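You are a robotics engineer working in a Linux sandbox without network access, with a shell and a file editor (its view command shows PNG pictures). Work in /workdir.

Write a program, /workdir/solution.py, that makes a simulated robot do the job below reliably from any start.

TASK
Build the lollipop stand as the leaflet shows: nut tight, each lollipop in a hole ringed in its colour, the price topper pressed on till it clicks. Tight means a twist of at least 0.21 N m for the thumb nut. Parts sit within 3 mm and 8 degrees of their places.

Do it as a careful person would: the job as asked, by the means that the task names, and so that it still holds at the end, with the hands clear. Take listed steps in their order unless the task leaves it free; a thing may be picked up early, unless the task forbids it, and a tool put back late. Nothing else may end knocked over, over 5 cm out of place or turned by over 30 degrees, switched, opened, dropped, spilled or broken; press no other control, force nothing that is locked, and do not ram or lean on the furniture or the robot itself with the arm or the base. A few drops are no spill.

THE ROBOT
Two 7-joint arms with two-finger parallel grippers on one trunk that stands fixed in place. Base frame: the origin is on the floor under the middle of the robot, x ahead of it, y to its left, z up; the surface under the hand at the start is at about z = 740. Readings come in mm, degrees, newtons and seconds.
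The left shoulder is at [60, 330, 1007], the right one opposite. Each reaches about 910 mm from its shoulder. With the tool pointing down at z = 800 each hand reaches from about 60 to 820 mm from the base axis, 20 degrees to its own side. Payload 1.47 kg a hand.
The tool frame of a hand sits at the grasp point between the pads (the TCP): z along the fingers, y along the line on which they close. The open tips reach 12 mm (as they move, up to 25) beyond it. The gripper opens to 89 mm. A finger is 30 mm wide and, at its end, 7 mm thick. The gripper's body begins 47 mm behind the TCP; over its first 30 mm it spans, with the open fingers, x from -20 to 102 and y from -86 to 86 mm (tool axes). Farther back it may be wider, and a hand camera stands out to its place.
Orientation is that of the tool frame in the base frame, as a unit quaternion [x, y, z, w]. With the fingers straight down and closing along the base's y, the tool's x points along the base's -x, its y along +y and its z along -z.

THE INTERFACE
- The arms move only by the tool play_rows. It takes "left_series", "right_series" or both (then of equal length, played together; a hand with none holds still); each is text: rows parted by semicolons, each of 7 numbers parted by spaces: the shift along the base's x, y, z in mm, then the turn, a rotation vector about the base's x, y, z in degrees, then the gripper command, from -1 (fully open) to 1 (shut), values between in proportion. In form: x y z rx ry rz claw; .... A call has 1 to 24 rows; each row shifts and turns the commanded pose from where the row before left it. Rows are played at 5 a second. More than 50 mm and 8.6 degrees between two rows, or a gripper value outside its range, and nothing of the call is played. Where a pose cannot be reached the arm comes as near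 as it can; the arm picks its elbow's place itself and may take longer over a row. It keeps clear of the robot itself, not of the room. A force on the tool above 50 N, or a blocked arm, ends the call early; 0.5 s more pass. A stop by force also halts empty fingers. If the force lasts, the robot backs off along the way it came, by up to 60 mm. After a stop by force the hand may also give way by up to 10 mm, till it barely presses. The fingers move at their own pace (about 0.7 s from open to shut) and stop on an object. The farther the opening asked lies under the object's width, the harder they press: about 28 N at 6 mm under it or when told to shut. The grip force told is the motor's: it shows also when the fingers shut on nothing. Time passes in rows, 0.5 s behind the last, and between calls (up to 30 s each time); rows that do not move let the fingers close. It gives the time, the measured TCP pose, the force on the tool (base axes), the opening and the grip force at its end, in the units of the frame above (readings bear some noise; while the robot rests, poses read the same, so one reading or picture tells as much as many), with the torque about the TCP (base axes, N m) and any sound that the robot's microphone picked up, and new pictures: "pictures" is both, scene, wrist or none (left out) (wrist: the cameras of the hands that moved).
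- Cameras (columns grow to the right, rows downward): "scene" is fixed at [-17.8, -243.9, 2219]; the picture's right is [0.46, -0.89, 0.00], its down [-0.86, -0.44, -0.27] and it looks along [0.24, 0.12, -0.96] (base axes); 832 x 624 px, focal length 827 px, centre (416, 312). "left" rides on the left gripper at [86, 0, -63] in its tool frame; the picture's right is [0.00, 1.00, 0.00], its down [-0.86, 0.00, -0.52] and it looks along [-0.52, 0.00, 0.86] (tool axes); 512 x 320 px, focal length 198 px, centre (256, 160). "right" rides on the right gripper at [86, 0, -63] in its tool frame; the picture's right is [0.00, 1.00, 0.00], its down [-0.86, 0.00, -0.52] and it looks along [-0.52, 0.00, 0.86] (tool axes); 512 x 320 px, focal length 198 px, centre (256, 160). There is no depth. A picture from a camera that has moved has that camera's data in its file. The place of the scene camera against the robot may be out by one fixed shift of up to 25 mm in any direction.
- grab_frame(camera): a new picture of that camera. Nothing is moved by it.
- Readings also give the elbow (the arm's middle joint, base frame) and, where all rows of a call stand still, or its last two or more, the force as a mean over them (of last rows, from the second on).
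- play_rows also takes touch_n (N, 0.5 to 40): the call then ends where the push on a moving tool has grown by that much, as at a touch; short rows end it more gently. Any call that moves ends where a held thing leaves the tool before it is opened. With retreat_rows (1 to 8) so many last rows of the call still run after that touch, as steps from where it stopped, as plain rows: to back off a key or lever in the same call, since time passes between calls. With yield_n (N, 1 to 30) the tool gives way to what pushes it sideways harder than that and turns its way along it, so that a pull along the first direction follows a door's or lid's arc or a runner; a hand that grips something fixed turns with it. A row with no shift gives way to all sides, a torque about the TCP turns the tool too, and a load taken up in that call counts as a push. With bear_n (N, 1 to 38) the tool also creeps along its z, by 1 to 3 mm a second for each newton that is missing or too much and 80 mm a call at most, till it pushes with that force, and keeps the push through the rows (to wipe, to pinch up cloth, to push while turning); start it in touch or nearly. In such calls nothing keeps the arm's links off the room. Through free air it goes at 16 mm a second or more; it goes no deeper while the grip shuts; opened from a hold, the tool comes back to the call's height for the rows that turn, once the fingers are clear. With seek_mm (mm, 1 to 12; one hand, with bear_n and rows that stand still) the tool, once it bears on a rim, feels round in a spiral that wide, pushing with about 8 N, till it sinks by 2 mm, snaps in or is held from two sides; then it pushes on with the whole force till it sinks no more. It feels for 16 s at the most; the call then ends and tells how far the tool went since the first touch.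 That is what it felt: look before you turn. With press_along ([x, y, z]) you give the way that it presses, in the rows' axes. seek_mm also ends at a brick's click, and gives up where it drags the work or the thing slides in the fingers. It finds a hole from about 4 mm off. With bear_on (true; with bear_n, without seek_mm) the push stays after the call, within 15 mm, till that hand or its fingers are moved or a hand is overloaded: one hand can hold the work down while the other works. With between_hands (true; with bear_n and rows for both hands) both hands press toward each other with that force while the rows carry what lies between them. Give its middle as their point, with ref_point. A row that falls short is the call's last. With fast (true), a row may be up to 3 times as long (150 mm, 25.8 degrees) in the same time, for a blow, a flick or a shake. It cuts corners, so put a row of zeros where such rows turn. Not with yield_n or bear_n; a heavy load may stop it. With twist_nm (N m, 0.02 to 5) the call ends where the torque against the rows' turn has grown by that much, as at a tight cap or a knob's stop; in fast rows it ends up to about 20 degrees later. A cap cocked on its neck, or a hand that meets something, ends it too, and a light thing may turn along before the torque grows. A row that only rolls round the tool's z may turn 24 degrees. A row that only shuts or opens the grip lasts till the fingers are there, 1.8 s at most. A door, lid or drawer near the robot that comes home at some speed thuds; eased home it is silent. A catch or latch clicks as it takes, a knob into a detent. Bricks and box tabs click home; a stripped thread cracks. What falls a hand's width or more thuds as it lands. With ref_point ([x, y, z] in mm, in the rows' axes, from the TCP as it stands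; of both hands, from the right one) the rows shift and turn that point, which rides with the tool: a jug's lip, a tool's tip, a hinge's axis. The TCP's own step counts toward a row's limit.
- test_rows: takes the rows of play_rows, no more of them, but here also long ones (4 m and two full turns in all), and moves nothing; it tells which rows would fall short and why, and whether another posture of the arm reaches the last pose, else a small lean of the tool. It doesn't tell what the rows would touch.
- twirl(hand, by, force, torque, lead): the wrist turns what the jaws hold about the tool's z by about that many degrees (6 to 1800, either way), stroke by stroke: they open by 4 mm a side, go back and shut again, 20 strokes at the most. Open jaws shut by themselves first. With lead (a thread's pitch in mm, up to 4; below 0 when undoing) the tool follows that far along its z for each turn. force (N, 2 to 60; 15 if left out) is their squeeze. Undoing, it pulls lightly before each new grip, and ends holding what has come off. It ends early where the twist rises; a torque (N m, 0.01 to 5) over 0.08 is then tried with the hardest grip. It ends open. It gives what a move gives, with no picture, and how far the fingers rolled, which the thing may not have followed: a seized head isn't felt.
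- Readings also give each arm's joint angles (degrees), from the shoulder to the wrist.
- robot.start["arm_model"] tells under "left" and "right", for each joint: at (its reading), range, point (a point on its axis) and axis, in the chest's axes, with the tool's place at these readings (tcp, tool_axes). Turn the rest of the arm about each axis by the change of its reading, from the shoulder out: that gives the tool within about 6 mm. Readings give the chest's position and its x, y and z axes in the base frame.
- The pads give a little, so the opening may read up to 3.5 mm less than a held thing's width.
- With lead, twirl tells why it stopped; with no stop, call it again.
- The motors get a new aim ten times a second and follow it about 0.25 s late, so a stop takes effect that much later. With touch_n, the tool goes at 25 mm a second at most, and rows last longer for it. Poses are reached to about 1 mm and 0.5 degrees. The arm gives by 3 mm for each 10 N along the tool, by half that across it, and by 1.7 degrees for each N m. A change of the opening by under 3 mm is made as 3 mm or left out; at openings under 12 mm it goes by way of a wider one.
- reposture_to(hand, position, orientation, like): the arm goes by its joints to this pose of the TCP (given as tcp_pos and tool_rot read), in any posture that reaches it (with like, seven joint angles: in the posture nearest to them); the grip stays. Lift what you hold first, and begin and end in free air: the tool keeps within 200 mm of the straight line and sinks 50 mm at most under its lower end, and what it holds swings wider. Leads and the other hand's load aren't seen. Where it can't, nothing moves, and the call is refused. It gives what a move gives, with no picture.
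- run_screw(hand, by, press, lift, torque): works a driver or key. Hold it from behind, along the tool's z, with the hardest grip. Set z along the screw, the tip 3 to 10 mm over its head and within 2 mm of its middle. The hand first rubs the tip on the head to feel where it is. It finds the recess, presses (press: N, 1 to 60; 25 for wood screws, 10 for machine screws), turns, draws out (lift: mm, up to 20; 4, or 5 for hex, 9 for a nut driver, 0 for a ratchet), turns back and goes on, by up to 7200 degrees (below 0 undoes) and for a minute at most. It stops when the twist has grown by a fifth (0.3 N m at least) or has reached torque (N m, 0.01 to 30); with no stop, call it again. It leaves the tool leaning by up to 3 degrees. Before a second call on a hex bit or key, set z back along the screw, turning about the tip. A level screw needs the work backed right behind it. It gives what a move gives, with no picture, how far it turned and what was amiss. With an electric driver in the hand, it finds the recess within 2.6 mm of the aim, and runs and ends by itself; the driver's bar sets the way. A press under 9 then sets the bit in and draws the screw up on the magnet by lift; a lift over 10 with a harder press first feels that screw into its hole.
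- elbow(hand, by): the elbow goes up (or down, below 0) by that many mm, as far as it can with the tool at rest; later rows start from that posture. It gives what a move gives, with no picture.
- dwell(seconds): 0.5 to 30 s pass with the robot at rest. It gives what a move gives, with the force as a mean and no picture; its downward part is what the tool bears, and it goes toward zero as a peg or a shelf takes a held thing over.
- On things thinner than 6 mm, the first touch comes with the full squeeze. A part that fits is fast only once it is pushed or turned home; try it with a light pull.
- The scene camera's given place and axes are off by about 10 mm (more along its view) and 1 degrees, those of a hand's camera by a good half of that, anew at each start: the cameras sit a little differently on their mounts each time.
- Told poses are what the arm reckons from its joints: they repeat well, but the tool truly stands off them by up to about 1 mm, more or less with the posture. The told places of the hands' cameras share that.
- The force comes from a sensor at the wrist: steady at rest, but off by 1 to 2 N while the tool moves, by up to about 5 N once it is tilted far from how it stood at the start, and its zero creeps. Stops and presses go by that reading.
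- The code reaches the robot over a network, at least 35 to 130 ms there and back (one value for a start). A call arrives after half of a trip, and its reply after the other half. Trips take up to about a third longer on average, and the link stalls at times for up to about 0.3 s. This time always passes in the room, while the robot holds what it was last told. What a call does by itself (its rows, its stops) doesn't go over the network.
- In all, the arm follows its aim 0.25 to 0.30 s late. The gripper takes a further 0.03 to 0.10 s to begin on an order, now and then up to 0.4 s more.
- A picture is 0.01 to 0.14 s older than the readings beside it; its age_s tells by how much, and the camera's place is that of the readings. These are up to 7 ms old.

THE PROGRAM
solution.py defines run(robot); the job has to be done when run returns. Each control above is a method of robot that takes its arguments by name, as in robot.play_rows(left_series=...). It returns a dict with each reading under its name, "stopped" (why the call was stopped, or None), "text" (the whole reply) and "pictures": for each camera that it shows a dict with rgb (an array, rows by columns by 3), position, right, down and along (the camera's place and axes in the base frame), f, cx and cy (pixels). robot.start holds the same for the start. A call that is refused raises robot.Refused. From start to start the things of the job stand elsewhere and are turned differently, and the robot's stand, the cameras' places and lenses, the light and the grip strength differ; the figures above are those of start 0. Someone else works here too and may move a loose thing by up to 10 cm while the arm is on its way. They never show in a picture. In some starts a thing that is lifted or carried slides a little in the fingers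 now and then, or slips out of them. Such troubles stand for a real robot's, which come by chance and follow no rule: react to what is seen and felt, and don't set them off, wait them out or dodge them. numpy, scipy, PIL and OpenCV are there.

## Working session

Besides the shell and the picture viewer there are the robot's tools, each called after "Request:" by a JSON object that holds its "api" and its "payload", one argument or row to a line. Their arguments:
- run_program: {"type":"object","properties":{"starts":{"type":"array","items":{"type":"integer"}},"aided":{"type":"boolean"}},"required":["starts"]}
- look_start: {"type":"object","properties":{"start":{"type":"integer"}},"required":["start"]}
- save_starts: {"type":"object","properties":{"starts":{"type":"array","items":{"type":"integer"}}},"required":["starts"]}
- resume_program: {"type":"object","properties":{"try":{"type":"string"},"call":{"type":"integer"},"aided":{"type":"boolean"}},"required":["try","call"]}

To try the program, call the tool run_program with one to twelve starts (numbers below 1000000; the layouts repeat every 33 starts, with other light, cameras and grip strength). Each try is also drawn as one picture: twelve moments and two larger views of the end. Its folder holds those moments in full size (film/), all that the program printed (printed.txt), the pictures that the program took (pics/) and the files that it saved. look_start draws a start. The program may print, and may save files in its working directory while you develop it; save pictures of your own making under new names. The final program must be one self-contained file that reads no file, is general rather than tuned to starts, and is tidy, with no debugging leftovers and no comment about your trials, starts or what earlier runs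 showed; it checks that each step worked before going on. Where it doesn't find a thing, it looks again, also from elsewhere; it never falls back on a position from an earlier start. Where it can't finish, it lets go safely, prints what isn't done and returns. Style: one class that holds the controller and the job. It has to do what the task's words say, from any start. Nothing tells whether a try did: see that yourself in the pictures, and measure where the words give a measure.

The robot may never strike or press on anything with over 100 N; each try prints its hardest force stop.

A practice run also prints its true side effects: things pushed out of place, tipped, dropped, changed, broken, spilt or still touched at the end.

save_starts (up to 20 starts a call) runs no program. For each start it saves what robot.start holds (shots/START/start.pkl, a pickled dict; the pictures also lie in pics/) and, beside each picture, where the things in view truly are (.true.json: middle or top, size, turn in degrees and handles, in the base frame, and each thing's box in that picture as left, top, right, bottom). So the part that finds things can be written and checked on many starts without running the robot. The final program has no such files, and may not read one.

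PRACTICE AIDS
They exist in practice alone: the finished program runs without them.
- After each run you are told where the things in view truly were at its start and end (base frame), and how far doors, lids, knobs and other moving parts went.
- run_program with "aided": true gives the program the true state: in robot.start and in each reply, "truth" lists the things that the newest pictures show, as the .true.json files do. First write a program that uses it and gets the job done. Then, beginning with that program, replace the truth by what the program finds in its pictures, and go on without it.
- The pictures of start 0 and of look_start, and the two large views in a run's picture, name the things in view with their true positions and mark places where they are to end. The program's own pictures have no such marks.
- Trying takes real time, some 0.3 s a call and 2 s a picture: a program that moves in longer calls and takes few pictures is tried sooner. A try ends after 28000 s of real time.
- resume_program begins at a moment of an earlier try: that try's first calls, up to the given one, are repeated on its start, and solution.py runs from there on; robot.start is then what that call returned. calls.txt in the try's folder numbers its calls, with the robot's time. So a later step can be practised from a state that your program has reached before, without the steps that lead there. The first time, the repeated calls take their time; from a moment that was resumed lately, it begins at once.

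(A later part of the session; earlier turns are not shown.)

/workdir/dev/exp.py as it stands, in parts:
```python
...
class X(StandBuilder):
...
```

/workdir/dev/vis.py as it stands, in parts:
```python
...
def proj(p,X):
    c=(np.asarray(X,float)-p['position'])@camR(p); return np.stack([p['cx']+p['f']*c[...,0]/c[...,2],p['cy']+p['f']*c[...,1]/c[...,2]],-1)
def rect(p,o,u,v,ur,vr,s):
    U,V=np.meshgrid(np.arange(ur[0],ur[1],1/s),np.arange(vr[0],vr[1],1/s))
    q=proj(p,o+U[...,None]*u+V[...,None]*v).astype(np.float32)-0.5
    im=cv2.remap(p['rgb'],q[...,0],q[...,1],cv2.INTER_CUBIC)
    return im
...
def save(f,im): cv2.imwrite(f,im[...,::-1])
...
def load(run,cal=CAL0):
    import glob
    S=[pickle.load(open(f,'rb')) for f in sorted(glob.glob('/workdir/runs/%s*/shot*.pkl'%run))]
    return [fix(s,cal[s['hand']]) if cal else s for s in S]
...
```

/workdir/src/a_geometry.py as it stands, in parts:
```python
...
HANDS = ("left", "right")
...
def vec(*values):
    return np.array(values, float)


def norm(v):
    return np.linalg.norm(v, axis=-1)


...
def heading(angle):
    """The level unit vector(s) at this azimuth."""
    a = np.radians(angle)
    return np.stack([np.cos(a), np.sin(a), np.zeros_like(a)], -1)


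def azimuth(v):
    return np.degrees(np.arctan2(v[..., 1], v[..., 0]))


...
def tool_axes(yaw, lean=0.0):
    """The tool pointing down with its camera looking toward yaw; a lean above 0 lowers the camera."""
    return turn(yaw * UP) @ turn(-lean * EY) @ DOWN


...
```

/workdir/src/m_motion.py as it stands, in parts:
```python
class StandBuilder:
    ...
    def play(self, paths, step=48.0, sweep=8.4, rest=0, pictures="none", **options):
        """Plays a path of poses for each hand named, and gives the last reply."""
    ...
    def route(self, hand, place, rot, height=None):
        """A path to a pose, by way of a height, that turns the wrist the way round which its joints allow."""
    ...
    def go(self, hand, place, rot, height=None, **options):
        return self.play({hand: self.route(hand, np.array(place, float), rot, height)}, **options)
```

View /workdir/tmp/a.png

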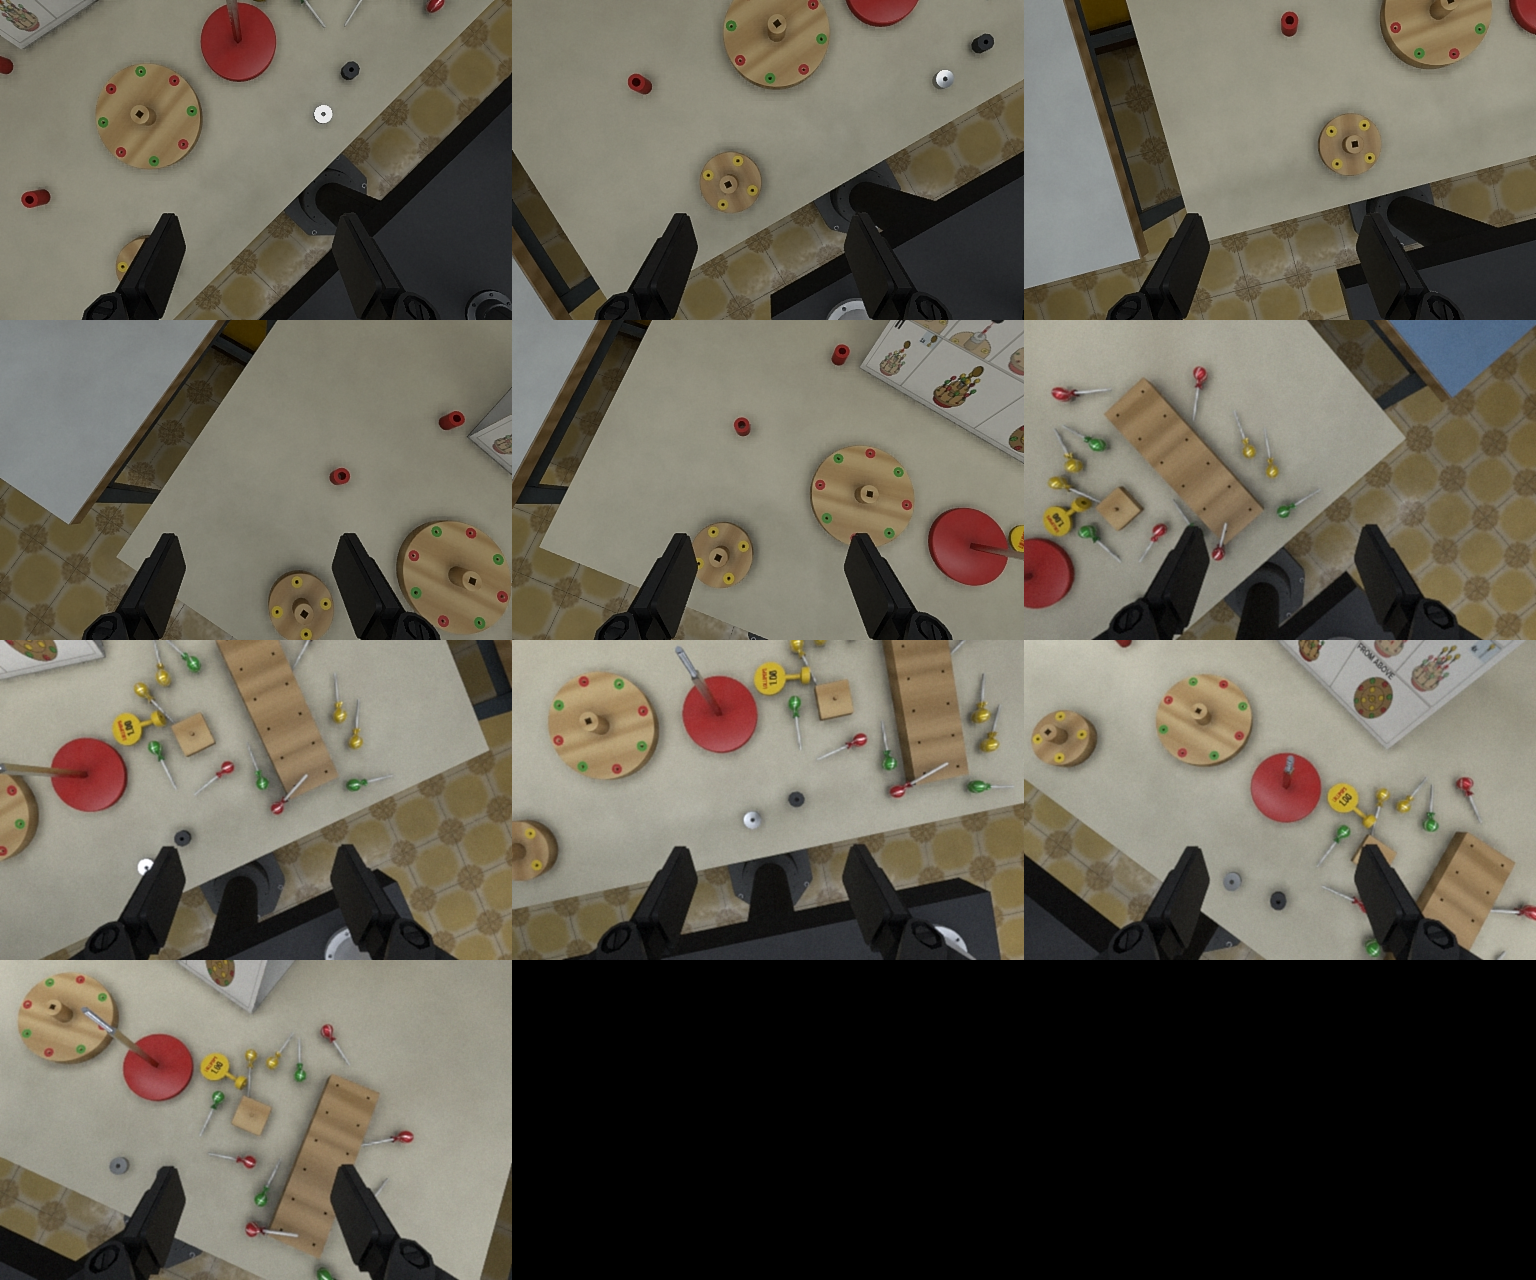

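```bash
cd /workdir && python3 - <<'EOF'
import sys; sys.path.insert(0,'/workdir/dev')
from vis import *
S=load('008')
ims=[]
for i in (1,2,3,4):
    p=S[i]; c=np.array([470,-52,0.]); d=c-p['position']; d[2]=0; D=np.linalg.norm(d); d/=D
    print(i,p['position'].round(),D,np.degrees(np.arctan2(d[1],d[0])),p['st'][p['hand']+'_tcp_pos'])
    u=np.array([d[1],-d[0],0])
    im=rect(p,c+[0,0,925],u,np.array([0,0,-1.]),(-25,25),(0,185),4.4)
    ims.append(im)
A=np.hstack(ims)
B=np.vstack([cv2.resize(S[i]['rgb'],(651,407),interpolation=cv2.INTER_CUBIC) for i in (1,3)])
save('/workdir/tmp/a.png',np.hstack([A[:814],B]))
EOF
```

```text
1 [ 473.  -57. 1068.] 5.986767002324873 119.50381948888159 [457.5, -16.8, 983.5]
2 [ 497. -127. 1036.] 79.82794613054963 109.95152678267057 [470.2, -54.1, 982.3]
3 [ 559.  -19. 1042.] 94.92867288516996 -159.567772767242 [486.3, -45.8, 987.8]
4 [ 423. -134. 1043.] 94.71886005570134 60.51701053698404 [461.4, -67.0, 988.9]
```

View /workdir/tmp/a.png

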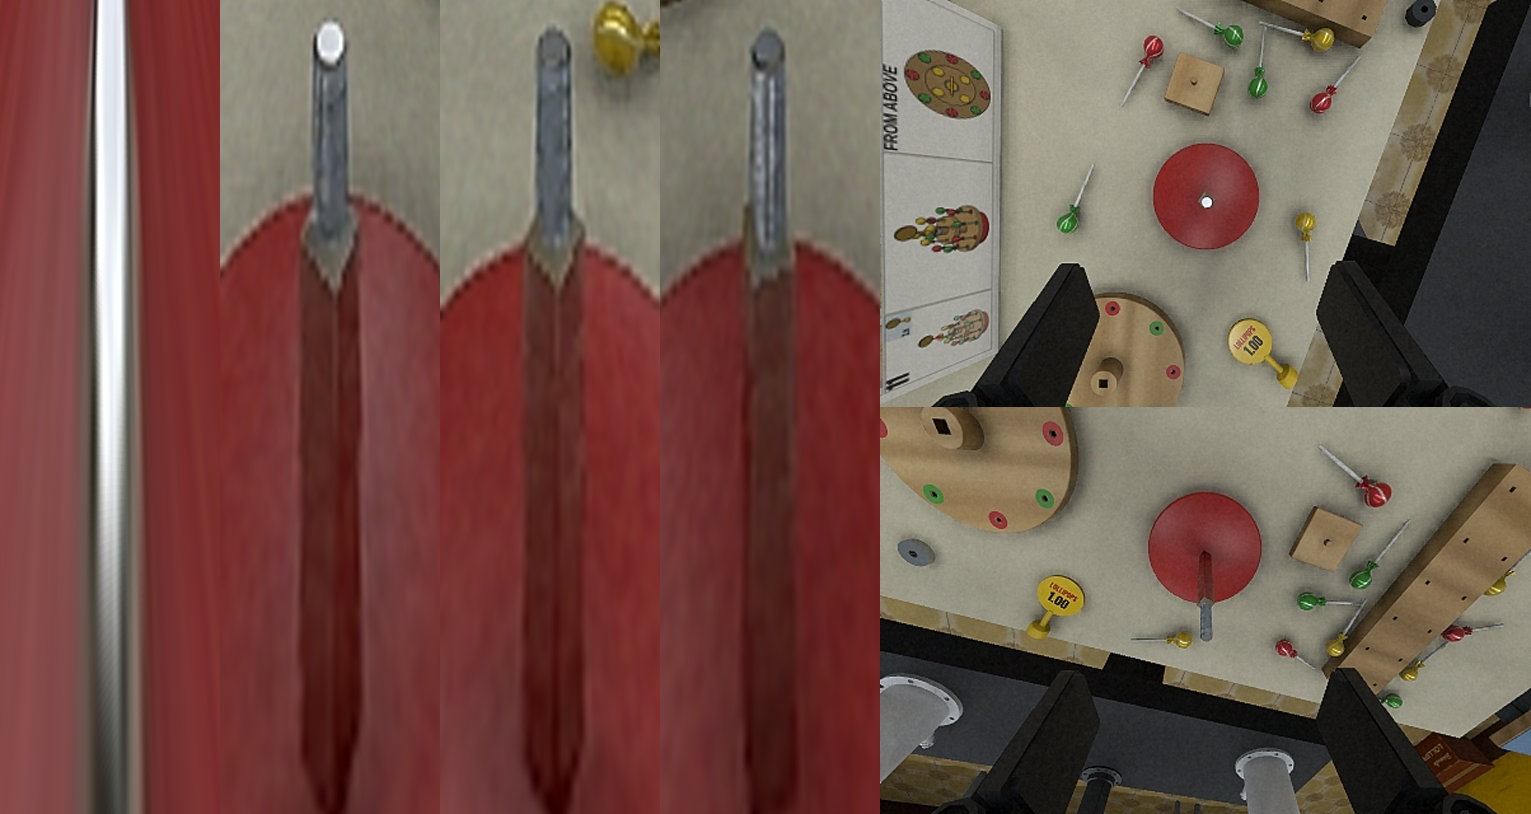

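```bash
cd /workdir
cat > solution.py <<'EOF'
exec(open('/workdir/dev/exp.py').read())
def run(robot):
    b=X(robot); V=[]; T={}
    def keep(r,hs):
        for t in r.get('truth',[]): T[(t['name'],tuple(t['centre']))]=t
        for h in hs:
            rec=dict(r['pictures'][h]); rec['st']={k:v for k,v in b.state.items() if k not in('pictures','truth','arm_model')}; rec['hand']=h; V.append(rec)
    keep(robot.start,[])
    for x,roll,ys in ((470,235,(100,290,480)),(570,120,(560,370,180))):
        for y in ys:
            paths={}
            for h in HANDS:
                p=vec(x,y if h=='left' else y-600,1010)
                paths[h]=b.route(h,p,tool_axes(roll,-31),1010)
            keep(b.play(paths,rest=1,pictures='wrist'),HANDS)
    b.go('right',vec(380,-450,1020),tool_axes(180))
    c=[vec(*t['centre']) for t in T.values() if t['name']=='stand foot'][-1]
    az=azimuth(c-b.arms['left'].points[0])
    for d in (100,130,230,260):
        R=tool_axes(az+d,0); p=vec(c[0],c[1],950)-20*heading(az+d)
        keep(b.go('left',p,R,950,rest=1,pictures='wrist'),['left'])
    pickle.dump(dict(views=V,truth=list(T.values()),arm_model=robot.start['arm_model']),open('views.pkl','wb'))
EOF
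```

```text
(no output)
```

Request:
{"api": "run_program", "payload": {
  "starts": [33,34,35,36,37,38,39,40,41,42,43],
  "aided": true
}}

```text
start 33: the program ran to its end; ended at 31 s after 12 calls; force stops 0; side effects: none; picture: runs/015_start33/film.png
truly, at the start (base frame, mm): stand foot middle [470.0, -52.0, 828.0], turned 165.0 degrees; large tier middle [512.0, 197.0, 761.0], turned -73.0 degrees; small tier middle [522.0, 471.0, 759.0], turned 68.0 degrees; spacer middle [688.0, 376.0, 751.0], turned 69.0 degrees; spacer middle [437.0, 363.0, 751.0], turned -77.0 degrees; collar middle [356.0, 278.0, 744.0], turned 1.0 degrees; red lollipop middle [489.0, -458.0, 748.0], turned -156.0 degrees; red lollipop middle [361.0, -241.0, 748.0], turned 159.0 degrees; red lollipop middle [599.0, -170.0, 748.0], turned -14.0 degrees; red lollipop middle [735.0, -308.0, 748.0], turned -131.0 degrees; green lollipop middle [461.0, -234.0, 748.0], turned -168.0 degrees; green lollipop middle [537.0, -255.0, 748.0], turned -101.0 degrees; green lollipop middle [317.0, -412.0, 751.0], turned 23.0 degrees; green lollipop middle [623.0, 4.0, 748.0], turned 178.0 degrees; yellow lollipop middle [325.0, -32.0, 748.0], turned -126.0 degrees; yellow lollipop middle [583.0, -423.0, 748.0], turned -104.0 degrees
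truly, at the end (base frame, mm): stand foot middle [470.0, -52.0, 828.0], turned 165.0 degrees; large tier middle [512.0, 197.0, 761.0], turned -73.0 degrees; small tier middle [522.0, 471.0, 759.0], turned 68.0 degrees; spacer middle [688.0, 376.0, 751.0], turned 69.0 degrees; spacer middle [437.0, 363.0, 751.0], turned -77.0 degrees; collar middle [356.0, 278.0, 744.0], turned 1.0 degrees; red lollipop middle [489.0, -458.0, 748.0], turned -156.0 degrees; red lollipop middle [361.0, -241.0, 748.0], turned 159.0 degrees; red lollipop middle [599.0, -170.0, 748.0], turned -14.0 degrees; red lollipop middle [735.0, -308.0, 748.0], turned -131.0 degrees; green lollipop middle [461.0, -234.0, 748.0], turned -168.0 degrees; green lollipop middle [537.0, -255.0, 748.0], turned -101.0 degrees; green lollipop middle [317.0, -412.0, 751.0], turned 23.0 degrees; green lollipop middle [623.0, 4.0, 748.0], turned 178.0 degrees; yellow lollipop middle [325.0, -32.0, 748.0], turned -126.0 degrees; yellow lollipop middle [583.0, -423.0, 748.0], turned -104.0 degrees

start 34: the program ran to its end; ended at 31 s after 12 calls; force stops 0; side effects: none; picture: runs/015_start34/film.png
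truly, at the start (base frame, mm): stand foot middle [470.0, 50.0, 828.0], turned -90.0 degrees; large tier middle [445.0, 305.0, 761.0], turned -91.0 degrees; small tier middle [411.0, 514.0, 759.0], turned -110.0 degrees; spacer middle [610.0, 329.0, 751.0], turned -5.0 degrees; spacer middle [610.0, 67.0, 751.0], turned -63.0 degrees; collar middle [539.0, 441.0, 744.0], turned 34.0 degrees; red lollipop middle [294.0, -199.0, 748.0], turned -110.0 degrees; red lollipop middle [629.0, -197.0, 748.0], turned 101.0 degrees; red lollipop middle [391.0, -223.0, 748.0], turned -126.0 degrees; red lollipop middle [583.0, -103.0, 748.0], turned -51.0 degrees; green lollipop middle [303.0, -252.0, 748.0], turned 108.0 degrees; green lollipop middle [455.0, -100.0, 748.0], turned -157.0 degrees; green lollipop middle [428.0, -388.0, 769.0], turned -17.0 degrees; green lollipop middle [334.0, -140.0, 748.0], turned -111.0 degrees; yellow lollipop middle [599.0, -460.0, 748.0], turned -46.0 degrees; yellow lollipop middle [615.0, -272.0, 748.0], turned 69.0 degrees
truly, at the end (base frame, mm): stand foot middle [470.0, 50.0, 828.0], turned -90.0 degrees; large tier middle [445.0, 305.0, 761.0], turned -91.0 degrees; small tier middle [411.0, 514.0, 759.0], turned -110.0 degrees; spacer middle [610.0, 329.0, 751.0], turned -5.0 degrees; spacer middle [610.0, 67.0, 751.0], turned -63.0 degrees; collar middle [539.0, 441.0, 744.0], turned 34.0 degrees; red lollipop middle [294.0, -199.0, 748.0], turned -110.0 degrees; red lollipop middle [629.0, -197.0, 748.0], turned 101.0 degrees; red lollipop middle [391.0, -223.0, 748.0], turned -126.0 degrees; red lollipop middle [583.0, -103.0, 748.0], turned -51.0 degrees; green lollipop middle [303.0, -252.0, 748.0], turned 108.0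 degrees; green lollipop middle [455.0, -100.0, 748.0], turned -157.0 degrees; green lollipop middle [428.0, -388.0, 769.0], turned -17.0 degrees; green lollipop middle [334.0, -140.0, 748.0], turned -111.0 degrees; yellow lollipop middle [599.0, -460.0, 748.0], turned -46.0 degrees; yellow lollipop middle [615.0, -272.0, 748.0], turned 69.0 degrees

start 35: the program ran to its end; ended at 32 s after 12 calls; force stops 0; side effects: none; picture: runs/015_start35/film.png
truly, at the start (base frame, mm): stand foot middle [579.0, 56.0, 828.0], turned 82.0 degrees; large tier middle [460.0, 265.0, 761.0], turned -105.0 degrees; small tier middle [404.0, 490.0, 759.0], turned 167.0 degrees; spacer middle [614.0, 250.0, 751.0], turned -72.0 degrees; spacer middle [665.0, 358.0, 751.0], turned -113.0 degrees; collar middle [373.0, -1.0, 744.0], turned 86.0 degrees; red lollipop middle [547.0, -50.0, 748.0], turned -58.0 degrees; red lollipop middle [460.0, -419.0, 748.0], turned 68.0 degrees; red lollipop middle [435.0, -257.0, 748.0], turned 105.0 degrees; red lollipop middle [634.0, -176.0, 748.0], turned -100.0 degrees; green lollipop middle [550.0, -245.0, 748.0], turned 119.0 degrees; green lollipop middle [692.0, -133.0, 748.0], turned -179.0 degrees; green lollipop middle [350.0, -259.0, 748.0], turned -121.0 degrees; green lollipop middle [717.0, -353.0, 748.0], turned 117.0 degrees; yellow lollipop middle [646.0, -421.0, 748.0], turned 141.0 degrees; yellow lollipop middle [435.0, -80.0, 748.0], turned 163.0 degrees
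truly, at the end (base frame, mm): stand foot middle [642.0, 128.0, 828.0], turned 66.0 degrees; large tier middle [460.0, 265.0, 761.0], turned -105.0 degrees; small tier middle [404.0, 490.0, 759.0], turned 167.0 degrees; spacer middle [614.0, 250.0, 751.0], turned -72.0 degrees; spacer middle [665.0, 358.0, 751.0], turned -113.0 degrees; collar middle [373.0, -1.0, 744.0], turned 86.0 degrees; red lollipop middle [547.0, -50.0, 748.0], turned -58.0 degrees; red lollipop middle [460.0, -419.0, 748.0], turned 68.0 degrees; red lollipop middle [435.0, -257.0, 748.0], turned 105.0 degrees; red lollipop middle [634.0, -176.0, 748.0], turned -100.0 degrees; green lollipop middle [550.0, -245.0, 748.0], turned 119.0 degrees; green lollipop middle [692.0, -133.0, 748.0], turned -179.0 degrees; green lollipop middle [350.0, -259.0, 748.0], turned -121.0 degrees; green lollipop middle [717.0, -353.0, 748.0], turned 117.0 degrees; yellow lollipop middle [646.0, -421.0, 748.0], turned 141.0 degrees; yellow lollipop middle [435.0, -80.0, 748.0], turned 163.0 degrees

start 36: the program ran to its end; ended at 32 s after 12 calls; force stops 0; side effects: none; picture: runs/015_start36/film.png
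truly, at the start (base frame, mm): stand foot middle [597.0, -23.0, 828.0], turned 89.0 degrees; large tier middle [618.0, 186.0, 761.0], turned -83.0 degrees; small tier middle [431.0, 391.0, 759.0], turned 176.0 degrees; spacer middle [879.0, 308.0, 751.0], turned -37.0 degrees; spacer middle [666.0, 442.0, 751.0], turned -44.0 degrees; collar middle [397.0, -40.0, 744.0], turned 13.0 degrees; red lollipop middle [492.0, -227.0, 748.0], turned 12.0 degrees; red lollipop middle [776.0, -330.0, 748.0], turned 148.0 degrees; red lollipop middle [636.0, -481.0, 748.0], turned 34.0 degrees; red lollipop middle [409.0, -339.0, 768.0], turned -156.0 degrees; green lollipop middle [720.0, -273.0, 748.0], turned -69.0 degrees; green lollipop middle [481.0, -309.0, 748.0], turned -95.0 degrees; green lollipop middle [366.0, -489.0, 748.0], turned 168.0 degrees; green lollipop middle [553.0, -157.0, 748.0], turned 88.0 degrees; yellow lollipop middle [471.0, -507.0, 748.0], turned -121.0 degrees; yellow lollipop middle [724.0, -232.0, 748.0], turned -100.0 degrees
truly, at the end (base frame, mm): stand foot middle [597.0, -23.0, 828.0], turned 89.0 degrees; large tier middle [618.0, 186.0, 761.0], turned -83.0 degrees; small tier middle [431.0, 391.0, 759.0], turned 176.0 degrees; spacer middle [879.0, 308.0, 751.0], turned -37.0 degrees; spacer middle [666.0, 442.0, 751.0], turned -44.0 degrees; collar middle [397.0, -40.0, 744.0], turned 13.0 degrees; red lollipop middle [492.0, -227.0, 748.0], turned 12.0 degrees; red lollipop middle [776.0, -330.0, 748.0], turned 148.0 degrees; red lollipop middle [636.0, -481.0, 748.0], turned 34.0 degrees; red lollipop middle [409.0, -339.0, 768.0], turned -156.0 degrees; green lollipop middle [720.0, -273.0, 748.0], turned -69.0 degrees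; green lollipop middle [481.0, -309.0, 748.0], turned -95.0 degrees; green lollipop middle [366.0, -489.0, 748.0], turned 168.0 degrees; green lollipop middle [553.0, -157.0, 748.0], turned 88.0 degrees; yellow lollipop middle [471.0, -507.0, 748.0], turned -121.0 degrees; yellow lollipop middle [724.0, -232.0, 748.0], turned -100.0 degrees

start 37: the program ran to its end; ended at 31 s after 12 calls; force stops 0; side effects: none; picture: runs/015_start37/film.png
truly, at the start (base frame, mm): stand foot middle [509.0, -61.0, 828.0], turned 180.0 degrees; large tier middle [629.0, 220.0, 761.0], turned 11.0 degrees; small tier middle [427.0, 266.0, 759.0], turned -106.0 degrees; spacer middle [594.0, 374.0, 751.0], turned -12.0 degrees; spacer middle [819.0, 317.0, 751.0], turned 117.0 degrees; collar middle [438.0, 47.0, 744.0], turned -5.0 degrees; red lollipop middle [698.0, -263.0, 748.0], turned -168.0 degrees; red lollipop middle [314.0, -377.0, 741.0], turned 169.0 degrees; red lollipop middle [701.0, -454.0, 748.0], turned 127.0 degrees; red lollipop middle [759.0, -404.0, 748.0], turned 35.0 degrees; green lollipop middle [498.0, -501.0, 748.0], turned 103.0 degrees; green lollipop middle [369.0, -220.0, 748.0], turned 129.0 degrees; green lollipop middle [405.0, -455.0, 748.0], turned -91.0 degrees; green lollipop middle [340.0, -415.0, 747.0], turned 135.0 degrees; yellow lollipop middle [498.0, -230.0, 748.0], turned 28.0 degrees; yellow lollipop middle [476.0, -302.0, 748.0], turned -107.0 degrees
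truly, at the end (base frame, mm): stand foot middle [566.0, -36.0, 828.0], turned 173.0 degrees; large tier middle [629.0, 220.0, 761.0], turned 11.0 degrees; small tier middle [427.0, 266.0, 759.0], turned -106.0 degrees; spacer middle [594.0, 374.0, 751.0], turned -12.0 degrees; spacer middle [819.0, 317.0, 751.0], turned 117.0 degrees; collar middle [438.0, 47.0, 744.0], turned -5.0 degrees; red lollipop middle [698.0, -263.0, 748.0], turned -168.0 degrees; red lollipop middle [314.0, -377.0, 741.0], turned 169.0 degrees; red lollipop middle [701.0, -454.0, 748.0], turned 127.0 degrees; red lollipop middle [759.0, -404.0, 748.0], turned 35.0 degrees; green lollipop middle [498.0, -501.0, 748.0], turned 103.0 degrees; green lollipop middle [369.0, -220.0, 748.0], turned 129.0 degrees; green lollipop middle [405.0, -455.0, 748.0], turned -91.0 degrees; green lollipop middle [340.0, -415.0, 747.0], turned 135.0 degrees; yellow lollipop middle [498.0, -230.0, 748.0], turned 28.0 degrees; yellow lollipop middle [476.0, -302.0, 748.0], turned -107.0 degrees

start 38: the program ran to its end; ended at 31 s after 12 calls; force stops 0; side effects: none; picture: runs/015_start38/film.png
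truly, at the start (base frame, mm): stand foot middle [531.0, 128.0, 828.0], turned -179.0 degrees; large tier middle [475.0, 319.0, 761.0], turned -85.0 degrees; small tier middle [297.0, 431.0, 759.0], turned -96.0 degrees; spacer middle [677.0, 431.0, 751.0], turned -90.0 degrees; spacer middle [612.0, 259.0, 751.0], turned -24.0 degrees; collar middle [315.0, 310.0, 744.0], turned -60.0 degrees; red lollipop middle [220.0, -200.0, 742.0], turned 78.0 degrees; red lollipop middle [296.0, -167.0, 748.0], turned 34.0 degrees; red lollipop middle [405.0, 52.0, 748.0], turned -16.0 degrees; red lollipop middle [652.0, -369.0, 748.0], turned -168.0 degrees; green lollipop middle [486.0, -376.0, 748.0], turned 90.0 degrees; green lollipop middle [702.0, -145.0, 748.0], turned -65.0 degrees; green lollipop middle [244.0, -271.0, 748.0], turned -23.0 degrees; green lollipop middle [594.0, -389.0, 759.0], turned 8.0 degrees; yellow lollipop middle [613.0, -152.0, 748.0], turned 9.0 degrees; yellow lollipop middle [383.0, -191.0, 748.0], turned 55.0 degrees
truly, at the end (base frame, mm): stand foot middle [531.0, 128.0, 828.0], turned -179.0 degrees; large tier middle [475.0, 319.0, 761.0], turned -85.0 degrees; small tier middle [297.0, 431.0, 759.0], turned -96.0 degrees; spacer middle [612.0, 259.0, 751.0], turned -24.0 degrees; collar middle [315.0, 310.0, 744.0], turned -60.0 degrees; red lollipop middle [220.0, -200.0, 742.0], turned 78.0 degrees; red lollipop middle [296.0, -167.0, 748.0], turned 34.0 degrees; red lollipop middle [405.0, 52.0, 748.0], turned -16.0 degrees; red lollipop middle [652.0, -369.0, 748.0], turned -168.0 degrees; green lollipop middle [486.0, -376.0, 748.0], turned 90.0 degrees; green lollipop middle [702.0, -145.0, 748.0], turned -65.0 degrees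; green lollipop middle [244.0, -271.0, 748.0], turned -23.0 degrees; green lollipop middle [594.0, -389.0, 759.0], turned 8.0 degrees; yellow lollipop middle [613.0, -152.0, 748.0], turned 9.0 degrees; yellow lollipop middle [383.0, -191.0, 748.0], turned 55.0 degrees; yellow lollipop middle [539.0, -404.0, 748.0], turned 109.0 degrees

start 39: the program ran to its end; ended at 34 s after 12 calls; force stops 0; side effects: none; picture: runs/015_start39/film.png
truly, at the start (base frame, mm): stand foot middle [610.0, -72.0, 828.0], turned 66.0 degrees; large tier middle [583.0, 175.0, 761.0], turned -114.0 degrees; small tier middle [365.0, 100.0, 759.0], turned -114.0 degrees; spacer middle [376.0, 214.0, 751.0], turned -77.0 degrees; spacer middle [642.0, 333.0, 751.0], turned 108.0 degrees; collar middle [386.0, -144.0, 744.0], turned 89.0 degrees; red lollipop middle [325.0, -433.0, 748.0], turned -28.0 degrees; red lollipop middle [554.0, -209.0, 755.0], turned -171.0 degrees; red lollipop middle [641.0, -217.0, 748.0], turned -167.0 degrees; red lollipop middle [729.0, -526.0, 748.0], turned -102.0 degrees; green lollipop middle [496.0, -361.0, 748.0], turned -121.0 degrees; green lollipop middle [365.0, -544.0, 748.0], turned -124.0 degrees; green lollipop middle [437.0, -227.0, 748.0], turned -124.0 degrees; green lollipop middle [381.0, -333.0, 748.0], turned -57.0 degrees; yellow lollipop middle [468.0, -549.0, 748.0], turned -31.0 degrees; yellow lollipop middle [622.0, -345.0, 748.0], turned 105.0 degrees
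truly, at the end (base frame, mm): stand foot middle [610.0, -72.0, 828.0], turned 66.0 degrees; large tier middle [583.0, 175.0, 761.0], turned -114.0 degrees; small tier middle [365.0, 100.0, 759.0], turned -114.0 degrees; spacer middle [642.0, 333.0, 751.0], turned 108.0 degrees; collar middle [386.0, -144.0, 744.0], turned 89.0 degrees; red lollipop middle [325.0, -433.0, 748.0], turned -28.0 degrees; red lollipop middle [554.0, -209.0, 755.0], turned -171.0 degrees; red lollipop middle [641.0, -217.0, 748.0], turned -167.0 degrees; red lollipop middle [729.0, -526.0, 748.0], turned -102.0 degrees; green lollipop middle [496.0, -361.0, 748.0], turned -121.0 degrees; green lollipop middle [365.0, -544.0, 748.0], turned -124.0 degrees; green lollipop middle [437.0, -227.0, 748.0], turned -124.0 degrees; green lollipop middle [381.0, -333.0, 748.0], turned -57.0 degrees; yellow lollipop middle [468.0, -549.0, 748.0], turned -31.0 degrees; yellow lollipop middle [622.0, -345.0, 748.0], turned 105.0 degrees; yellow lollipop middle [705.0, -369.0, 748.0], turned -82.0 degrees

start 40: the program ran to its end; ended at 31 s after 12 calls; force stops 0; side effects: none; picture: runs/015_start40/film.png
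truly, at the start (base frame, mm): stand foot middle [495.0, 8.0, 828.0], turned 56.0 degrees; large tier middle [770.0, 426.0, 761.0], turned 39.0 degrees; small tier middle [351.0, 261.0, 759.0], turned 79.0 degrees; spacer middle [498.0, 277.0, 751.0], turned -151.0 degrees; spacer middle [337.0, 496.0, 751.0], turned 107.0 degrees; collar middle [360.0, 98.0, 744.0], turned -15.0 degrees; red lollipop middle [294.0, -238.0, 748.0], turned -117.0 degrees; red lollipop middle [535.0, -246.0, 748.0], turned 162.0 degrees; red lollipop middle [536.0, -276.0, 748.0], turned 145.0 degrees; red lollipop middle [697.0, -322.0, 748.0], turned -51.0 degrees; green lollipop middle [309.0, -485.0, 748.0], turned -27.0 degrees; green lollipop middle [317.0, -2.0, 748.0], turned 149.0 degrees; green lollipop middle [433.0, -270.0, 748.0], turned -61.0 degrees; green lollipop middle [338.0, -61.0, 748.0], turned 18.0 degrees; yellow lollipop middle [300.0, -414.0, 748.0], turned -70.0 degrees; yellow lollipop middle [284.0, -325.0, 748.0], turned -14.0 degrees
truly, at the end (base frame, mm): stand foot middle [495.0, 8.0, 828.0], turned 56.0 degrees; large tier middle [770.0, 426.0, 761.0], turned 39.0 degrees; small tier middle [351.0, 261.0, 759.0], turned 79.0 degrees; spacer middle [498.0, 277.0, 751.0], turned -151.0 degrees; spacer middle [337.0, 496.0, 751.0], turned 107.0 degrees; collar middle [360.0, 98.0, 744.0], turned -15.0 degrees; red lollipop middle [294.0, -238.0, 748.0], turned -117.0 degrees; red lollipop middle [535.0, -246.0, 748.0], turned 162.0 degrees; red lollipop middle [536.0, -276.0, 748.0], turned 145.0 degrees; red lollipop middle [697.0, -322.0, 748.0], turned -51.0 degrees; green lollipop middle [309.0, -485.0, 748.0], turned -27.0 degrees; green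 lollipop middle [317.0, -2.0, 748.0], turned 149.0 degrees; green lollipop middle [433.0, -270.0, 748.0], turned -61.0 degrees; green lollipop middle [338.0, -61.0, 748.0], turned 18.0 degrees; yellow lollipop middle [300.0, -414.0, 748.0], turned -70.0 degrees; yellow lollipop middle [284.0, -325.0, 748.0], turned -14.0 degrees

start 41: the program ran to its end; ended at 30 s after 11 calls; force stops 0; side effects: none; picture: runs/015_start41/film.png
truly, at the start (base frame, mm): stand foot middle [421.0, 142.0, 828.0], turned 26.0 degrees; large tier middle [423.0, 433.0, 761.0], turned -155.0 degrees; small tier middle [450.0, 690.0, 759.0], turned 34.0 degrees; spacer middle [731.0, 603.0, 751.0], turned 77.0 degrees; spacer middle [661.0, 510.0, 751.0], turned 85.0 degrees; collar middle [583.0, 135.0, 744.0], turned -59.0 degrees; red lollipop middle [448.0, -98.0, 748.0], turned -97.0 degrees; red lollipop middle [653.0, -149.0, 748.0], turned -165.0 degrees; red lollipop middle [648.0, -74.0, 748.0], turned 99.0 degrees; red lollipop middle [586.0, -288.0, 748.0], turned 144.0 degrees; green lollipop middle [440.0, -304.0, 748.0], turned 106.0 degrees; green lollipop middle [358.0, -296.0, 748.0], turned -133.0 degrees; green lollipop middle [603.0, 59.0, 748.0], turned -81.0 degrees; green lollipop middle [632.0, -204.0, 762.0], turned 86.0 degrees; yellow lollipop middle [261.0, -107.0, 748.0], turned -161.0 degrees; yellow lollipop middle [599.0, -13.0, 748.0], turned 173.0 degrees
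truly, at the end (base frame, mm): stand foot middle [421.0, 142.0, 828.0], turned 26.0 degrees; large tier middle [423.0, 433.0, 761.0], turned -155.0 degrees; small tier middle [450.0, 690.0, 759.0], turned 34.0 degrees; spacer middle [731.0, 603.0, 751.0], turned 77.0 degrees; spacer middle [661.0, 510.0, 751.0], turned 85.0 degrees; collar middle [583.0, 135.0, 744.0], turned -59.0 degrees; red lollipop middle [448.0, -98.0, 748.0], turned -97.0 degrees; red lollipop middle [653.0, -149.0, 748.0], turned -165.0 degrees; red lollipop middle [648.0, -74.0, 748.0], turned 99.0 degrees; red lollipop middle [586.0, -288.0, 748.0], turned 144.0 degrees; green lollipop middle [440.0, -304.0, 748.0], turned 106.0 degrees; green lollipop middle [358.0, -296.0, 748.0], turned -133.0 degrees; green lollipop middle [603.0, 59.0, 748.0], turned -81.0 degrees; green lollipop middle [632.0, -204.0, 762.0], turned 86.0 degrees; yellow lollipop middle [261.0, -107.0, 748.0], turned -161.0 degrees; yellow lollipop middle [599.0, -13.0, 748.0], turned 173.0 degrees

start 42: the program ran to its end; ended at 29 s after 11 calls; force stops 0; side effects: none; picture: runs/015_start42/film.png
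truly, at the start (base frame, mm): stand foot middle [540.0, 204.0, 828.0], turned 156.0 degrees; large tier middle [500.0, 444.0, 761.0], turned -78.0 degrees; small tier middle [312.0, 571.0, 759.0], turned 178.0 degrees; spacer middle [678.0, 531.0, 751.0], turned -110.0 degrees; spacer middle [301.0, 700.0, 751.0], turned -158.0 degrees; collar middle [408.0, 295.0, 744.0], turned -67.0 degrees; red lollipop middle [350.0, 150.0, 748.0], turned 174.0 degrees; red lollipop middle [275.0, -73.0, 748.0], turned -127.0 degrees; red lollipop middle [324.0, -83.0, 748.0], turned 157.0 degrees; red lollipop middle [333.0, -3.0, 748.0], turned 61.0 degrees; green lollipop middle [550.0, -274.0, 748.0], turned 113.0 degrees; green lollipop middle [576.0, -314.0, 748.0], turned -97.0 degrees; green lollipop middle [646.0, -96.0, 748.0], turned -121.0 degrees; green lollipop middle [697.0, -71.0, 748.0], turned -131.0 degrees; yellow lollipop middle [297.0, 186.0, 748.0], turned 4.0 degrees; yellow lollipop middle [284.0, -278.0, 748.0], turned -172.0 degrees
truly, at the end (base frame, mm): stand foot middle [540.0, 204.0, 828.0], turned 156.0 degrees; large tier middle [500.0, 444.0, 761.0], turned -78.0 degrees; collar middle [408.0, 295.0, 744.0], turned -67.0 degrees; red lollipop middle [350.0, 150.0, 748.0], turned 174.0 degrees; red lollipop middle [275.0, -73.0, 748.0], turned -127.0 degrees; red lollipop middle [324.0, -83.0, 748.0], turned 157.0 degrees; red lollipop middle [333.0, -3.0, 748.0], turned 61.0 degrees; green lollipop middle [550.0, -274.0, 748.0], turned 113.0 degrees; green lollipop middle [576.0, -314.0, 748.0], turned -97.0 degrees; green lollipop middle [646.0, -96.0, 748.0], turned -121.0 degrees; green lollipop middle [697.0, -71.0, 748.0],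 turned -131.0 degrees; yellow lollipop middle [297.0, 186.0, 748.0], turned 4.0 degrees; yellow lollipop middle [284.0, -278.0, 748.0], turned -172.0 degrees; yellow lollipop middle [657.0, -228.0, 748.0], turned 125.0 degrees; yellow lollipop middle [395.0, 96.0, 748.0], turned -9.0 degrees; thumb nut middle [411.0, -41.0, 747.0], turned 12.0 degrees

start 43: the program ran to its end; ended at 34 s after 12 calls; force stops 0; side effects: none; picture: runs/015_start43/film.png
truly, at the start (base frame, mm): stand foot middle [470.0, 150.0, 828.0], turned -90.0 degrees; large tier middle [451.0, 374.0, 761.0], turned 85.0 degrees; small tier middle [408.0, 631.0, 759.0], turned -37.0 degrees; spacer middle [594.0, 286.0, 751.0], turned 63.0 degrees; spacer middle [643.0, 455.0, 751.0], turned -37.0 degrees; collar middle [346.0, 142.0, 744.0], turned -11.0 degrees; red lollipop middle [240.0, 40.0, 748.0], turned -14.0 degrees; red lollipop middle [621.0, 10.0, 748.0], turned -135.0 degrees; red lollipop middle [699.0, -250.0, 748.0], turned -46.0 degrees; red lollipop middle [402.0, -304.0, 748.0], turned 65.0 degrees; green lollipop middle [497.0, -361.0, 748.0], turned 76.0 degrees; green lollipop middle [424.0, -146.0, 748.0], turned 92.0 degrees; green lollipop middle [466.0, 18.0, 748.0], turned 9.0 degrees; green lollipop middle [571.0, -364.0, 748.0], turned -152.0 degrees; yellow lollipop middle [362.0, 61.0, 748.0], turned 53.0 degrees; yellow lollipop middle [730.0, -320.0, 748.0], turned -136.0 degrees
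truly, at the end (base frame, mm): stand foot middle [470.0, 150.0, 828.0], turned -90.0 degrees; large tier middle [451.0, 374.0, 761.0], turned 85.0 degrees; small tier middle [408.0, 631.0, 759.0], turned -37.0 degrees; spacer middle [594.0, 286.0, 751.0], turned 63.0 degrees; spacer middle [643.0, 455.0, 751.0], turned -37.0 degrees; collar middle [346.0, 142.0, 744.0], turned -11.0 degrees; red lollipop middle [240.0, 40.0, 748.0], turned -14.0 degrees; red lollipop middle [621.0, 10.0, 748.0], turned -135.0 degrees; red lollipop middle [699.0, -250.0, 748.0], turned -46.0 degrees; red lollipop middle [402.0, -304.0, 748.0], turned 65.0 degrees; green lollipop middle [497.0, -361.0, 748.0], turned 76.0 degrees; green lollipop middle [424.0, -146.0, 748.0], turned 92.0 degrees; green lollipop middle [466.0, 18.0, 748.0], turned 9.0 degrees; green lollipop middle [571.0, -364.0, 748.0], turned -152.0 degrees; yellow lollipop middle [362.0, 61.0, 748.0], turned 53.0 degrees; yellow lollipop middle [730.0, -320.0, 748.0], turned -136.0 degrees
```

```bash
cd /workdir
python3 - <<'EOF'
import pickle,numpy as np,cv2
ims=[]
for s,k in ((33,3),(34,9),(35,9),(36,9),(37,1),(38,3),(39,9),(40,3),(41,9),(42,3),(43,3),(40,8)):
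    V=pickle.load(open(f'/workdir/runs/015_start{s}/views.pkl','rb'))['views']
    im=V[k]['rgb'].copy(); cv2.putText(im,f'{s}/{k}',(3,14),0,0.5,(255,0,255),1); ims.append(im)
cv2.imwrite('/workdir/tmp/a.png',np.vstack([np.hstack(ims[i:i+3]) for i in range(0,12,3)])[...,::-1])
EOF
```

```text
(no output)
```

View /workdir/tmp/a.png

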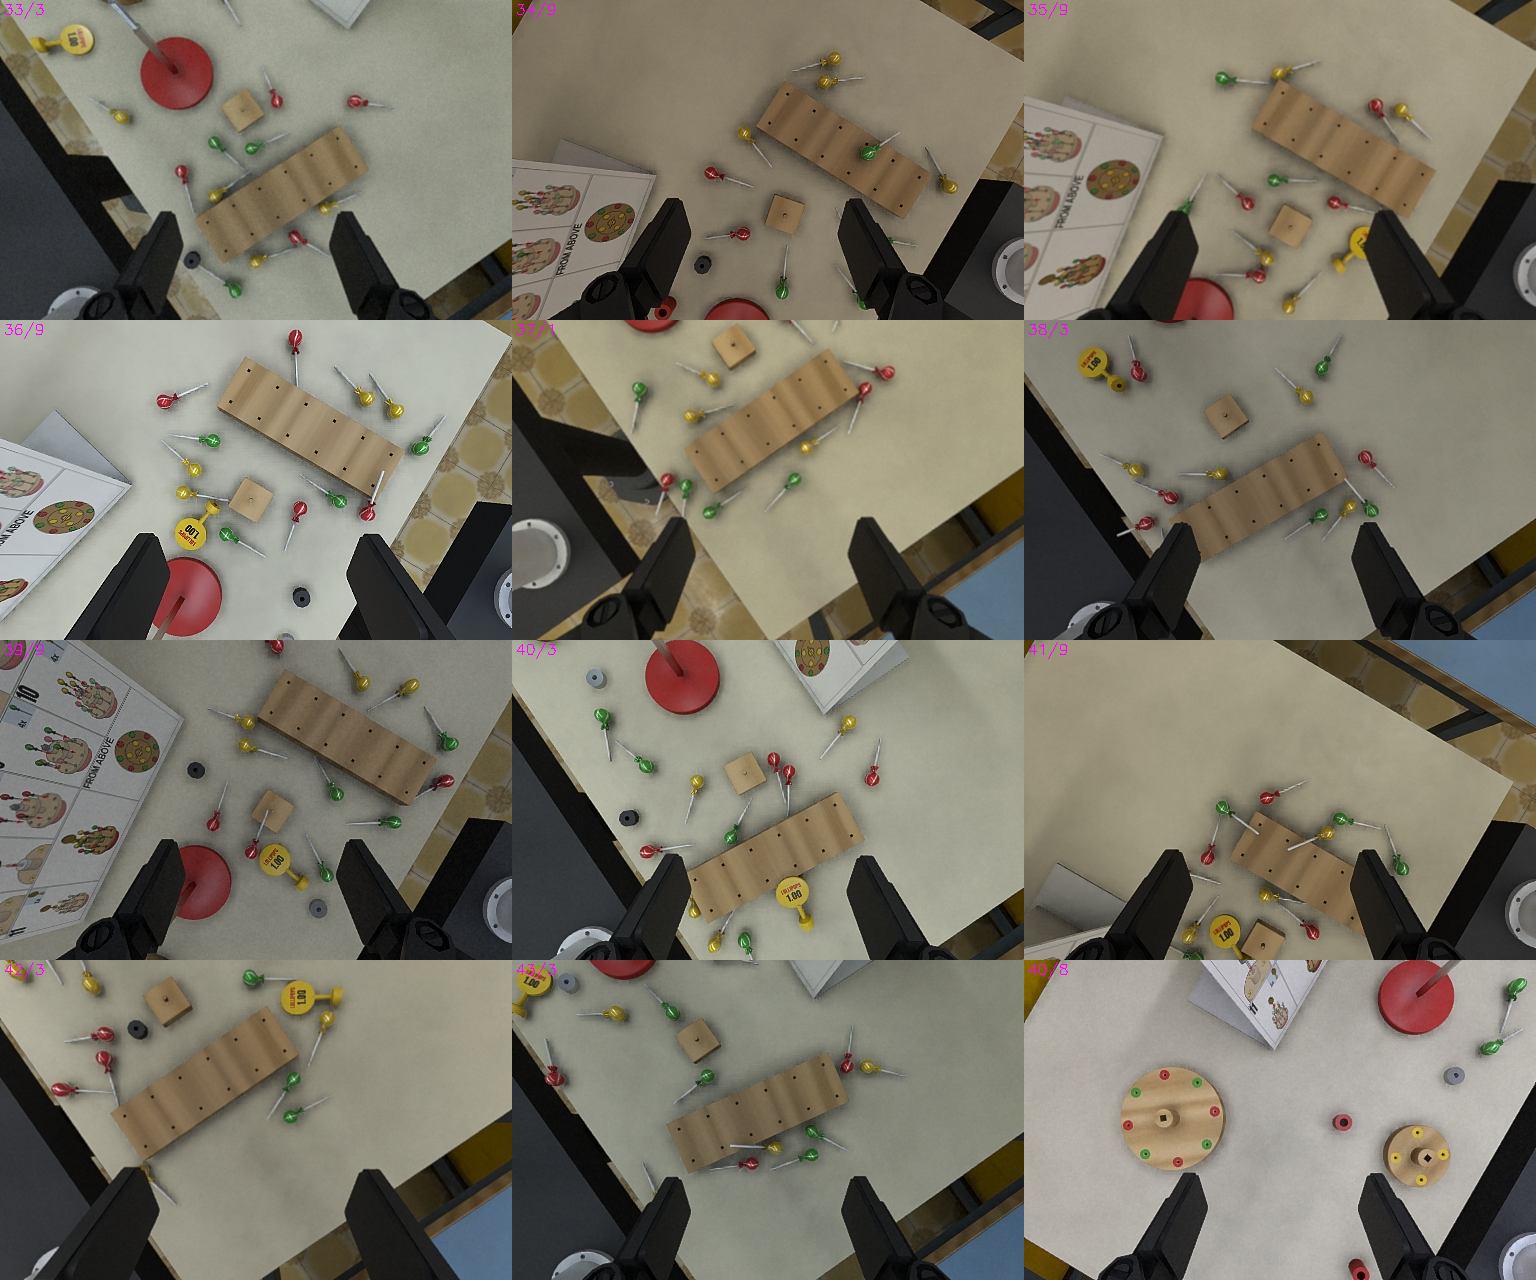

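```bash
cd /workdir && cat > tmp/col.py <<'EOF'
import sys; sys.path.insert(0,'/workdir/dev')
from vis import *
np.set_printoptions(precision=2,suppress=True,linewidth=200)
def feat(im):
    l=np.log(im.astype(np.float32)+6); return np.stack([l[...,0]-l[...,1],l[...,1]-l[...,2],l[...,1]],-1)
for s in range(33,44):
    D=pickle.load(open(f'/workdir/runs/015_start{s}/views.pkl','rb')); V=D['views']
    out={'left':[],'right':[]}
    for p in V:
        X=np.stack(np.meshgrid(np.arange(380,680,6),np.arange(-550,650,6),[740.]),-1).reshape(-1,3)
        q=proj(p,X); ok=((X-p['position'])@p['along']>50)&(q[:,0]>0)&(q[:,0]<511)&(q[:,1]>0)&(q[:,1]<200)
        f=feat(cv2.GaussianBlur(p['rgb'],(0,0),1))[q[ok,1].astype(int),q[ok,0].astype(int)]
        out[p['hand']].append(np.median(f,0))
    for h in out:
        o=np.array(out[h]); print(s,h[0],'a',o[:,0],'b',o[:,1],'L',o[:,2].min().round(2),o[:,2].max().round(2))
EOF
python3 tmp/col.py
```

```text
33 l a [0.02 0.01 0.01 0.02 0.02 0.02 0.02 0.02 0.03 0.02] b [0.11 0.11 0.11 0.12 0.12 0.12 0.11 0.11 0.12 0.12] L 4.66 4.98
33 r a [-0.01 -0.01 -0.01 -0.01 -0.01 -0.02] b [0.1  0.1  0.1  0.1  0.1  0.09] L 4.8 5.02
34 l a [0.06 0.06 0.05 0.06 0.07 0.06 0.06 0.06 0.07 0.06] b [0.15 0.14 0.14 0.14 0.14 0.14 0.14 0.14 0.14 0.14] L 4.74 4.96
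34 r a [0.08 0.09 0.08 0.08 0.09 0.08] b [0.16 0.16 0.16 0.16 0.16 0.16] L 4.74 4.84
35 l a [0.05 0.04 0.04 0.05 0.05 0.05 0.05 0.05 0.05 0.05] b [0.15 0.15 0.14 0.16 0.16 0.15 0.15 0.15 0.15 0.15] L 4.91 5.13
35 r a [0.06 0.06 0.06 0.07 0.06 0.06] b [0.17 0.16 0.16 0.16 0.16 0.16] L 4.84 5.04
36 l a [-0.03 -0.03 -0.03 -0.03 -0.03 -0.02 -0.03 -0.03 -0.02 -0.02] b [0.05 0.05 0.05 0.05 0.05 0.05 0.05 0.05 0.05 0.05] L 5.06 5.28
36 r a [-0.02 -0.02 -0.02 -0.01 -0.01 -0.02] b [0.05 0.05 0.05 0.05 0.06 0.05] L 5.02 5.27
37 l a [-0.01 -0.02 -0.02 -0.02 -0.01 -0.01 -0.01 -0.01 -0.01 -0.01] b [0.17 0.16 0.16 0.17 0.17 0.17 0.16 0.16 0.17 0.17] L 4.84 5.08
37 r a [0.04 0.04 0.04 0.05 0.05 0.04] b [0.19 0.19 0.19 0.19 0.19 0.19] L 4.84 5.01
38 l a [0.05 0.05 0.05 0.05 0.05 0.05 0.05 0.05 0.05 0.05] b [0.12 0.12 0.11 0.12 0.12 0.12 0.12 0.12 0.12 0.12] L 4.79 4.98
38 r a [0.02 0.02 0.02 0.02 0.02 0.01] b [0.11 0.11 0.1  0.1  0.1  0.1 ] L 4.83 4.97
39 l a [ 0.    0.   -0.01  0.    0.    0.01  0.01  0.01  0.01  0.01] b [0.07 0.07 0.07 0.07 0.07 0.07 0.07 0.07 0.07 0.07] L 4.78 5.03
39 r a [0.01 0.01 0.01 0.01 0.01 0.07] b [0.09 0.08 0.08 0.08 0.09 0.15] L 4.6 4.82
40 l a [0.02 0.02 0.02 0.02 0.02 0.02 0.02 0.02 0.02 0.02] b [0.03 0.03 0.03 0.03 0.03 0.03 0.03 0.03 0.03 0.03] L 5.09 5.22
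40 r a [ 0.    0.   -0.01  0.    0.   -0.01] b [0.11 0.1  0.1  0.1  0.1  0.1 ] L 5.09 5.19
41 l a [0.04 0.04 0.04 0.04 0.04 0.04 0.04 0.04 0.05 0.04] b [0.18 0.18 0.18 0.18 0.18 0.18 0.18 0.18 0.19 0.18] L 4.62 4.94
41 r a [0.04 0.05 0.05 0.04 0.04 0.04] b [0.16 0.16 0.16 0.16 0.16 0.16] L 4.81 5.04
42 l a [0.02 0.02 0.02 0.02 0.02 0.02 0.02 0.02 0.02 0.02] b [0.14 0.14 0.14 0.14 0.14 0.14 0.13 0.13 0.14 0.13] L 5.02 5.18
42 r a [0.02 0.02 0.02 0.02 0.02 0.01] b [0.11 0.12 0.12 0.12 0.11 0.11] L 4.9 5.02
43 l a [-0.01 -0.01 -0.02 -0.01 -0.02 -0.01 -0.01 -0.02 -0.01 -0.01] b [0.12 0.12 0.12 0.12 0.12 0.12 0.12 0.12 0.12 0.12] L 4.75 4.93
43 r a [-0.02 -0.01 -0.02 -0.02 -0.02 -0.02] b [0.1 0.1 0.1 0.1 0.1 0.1] L 4.85 5.0
```

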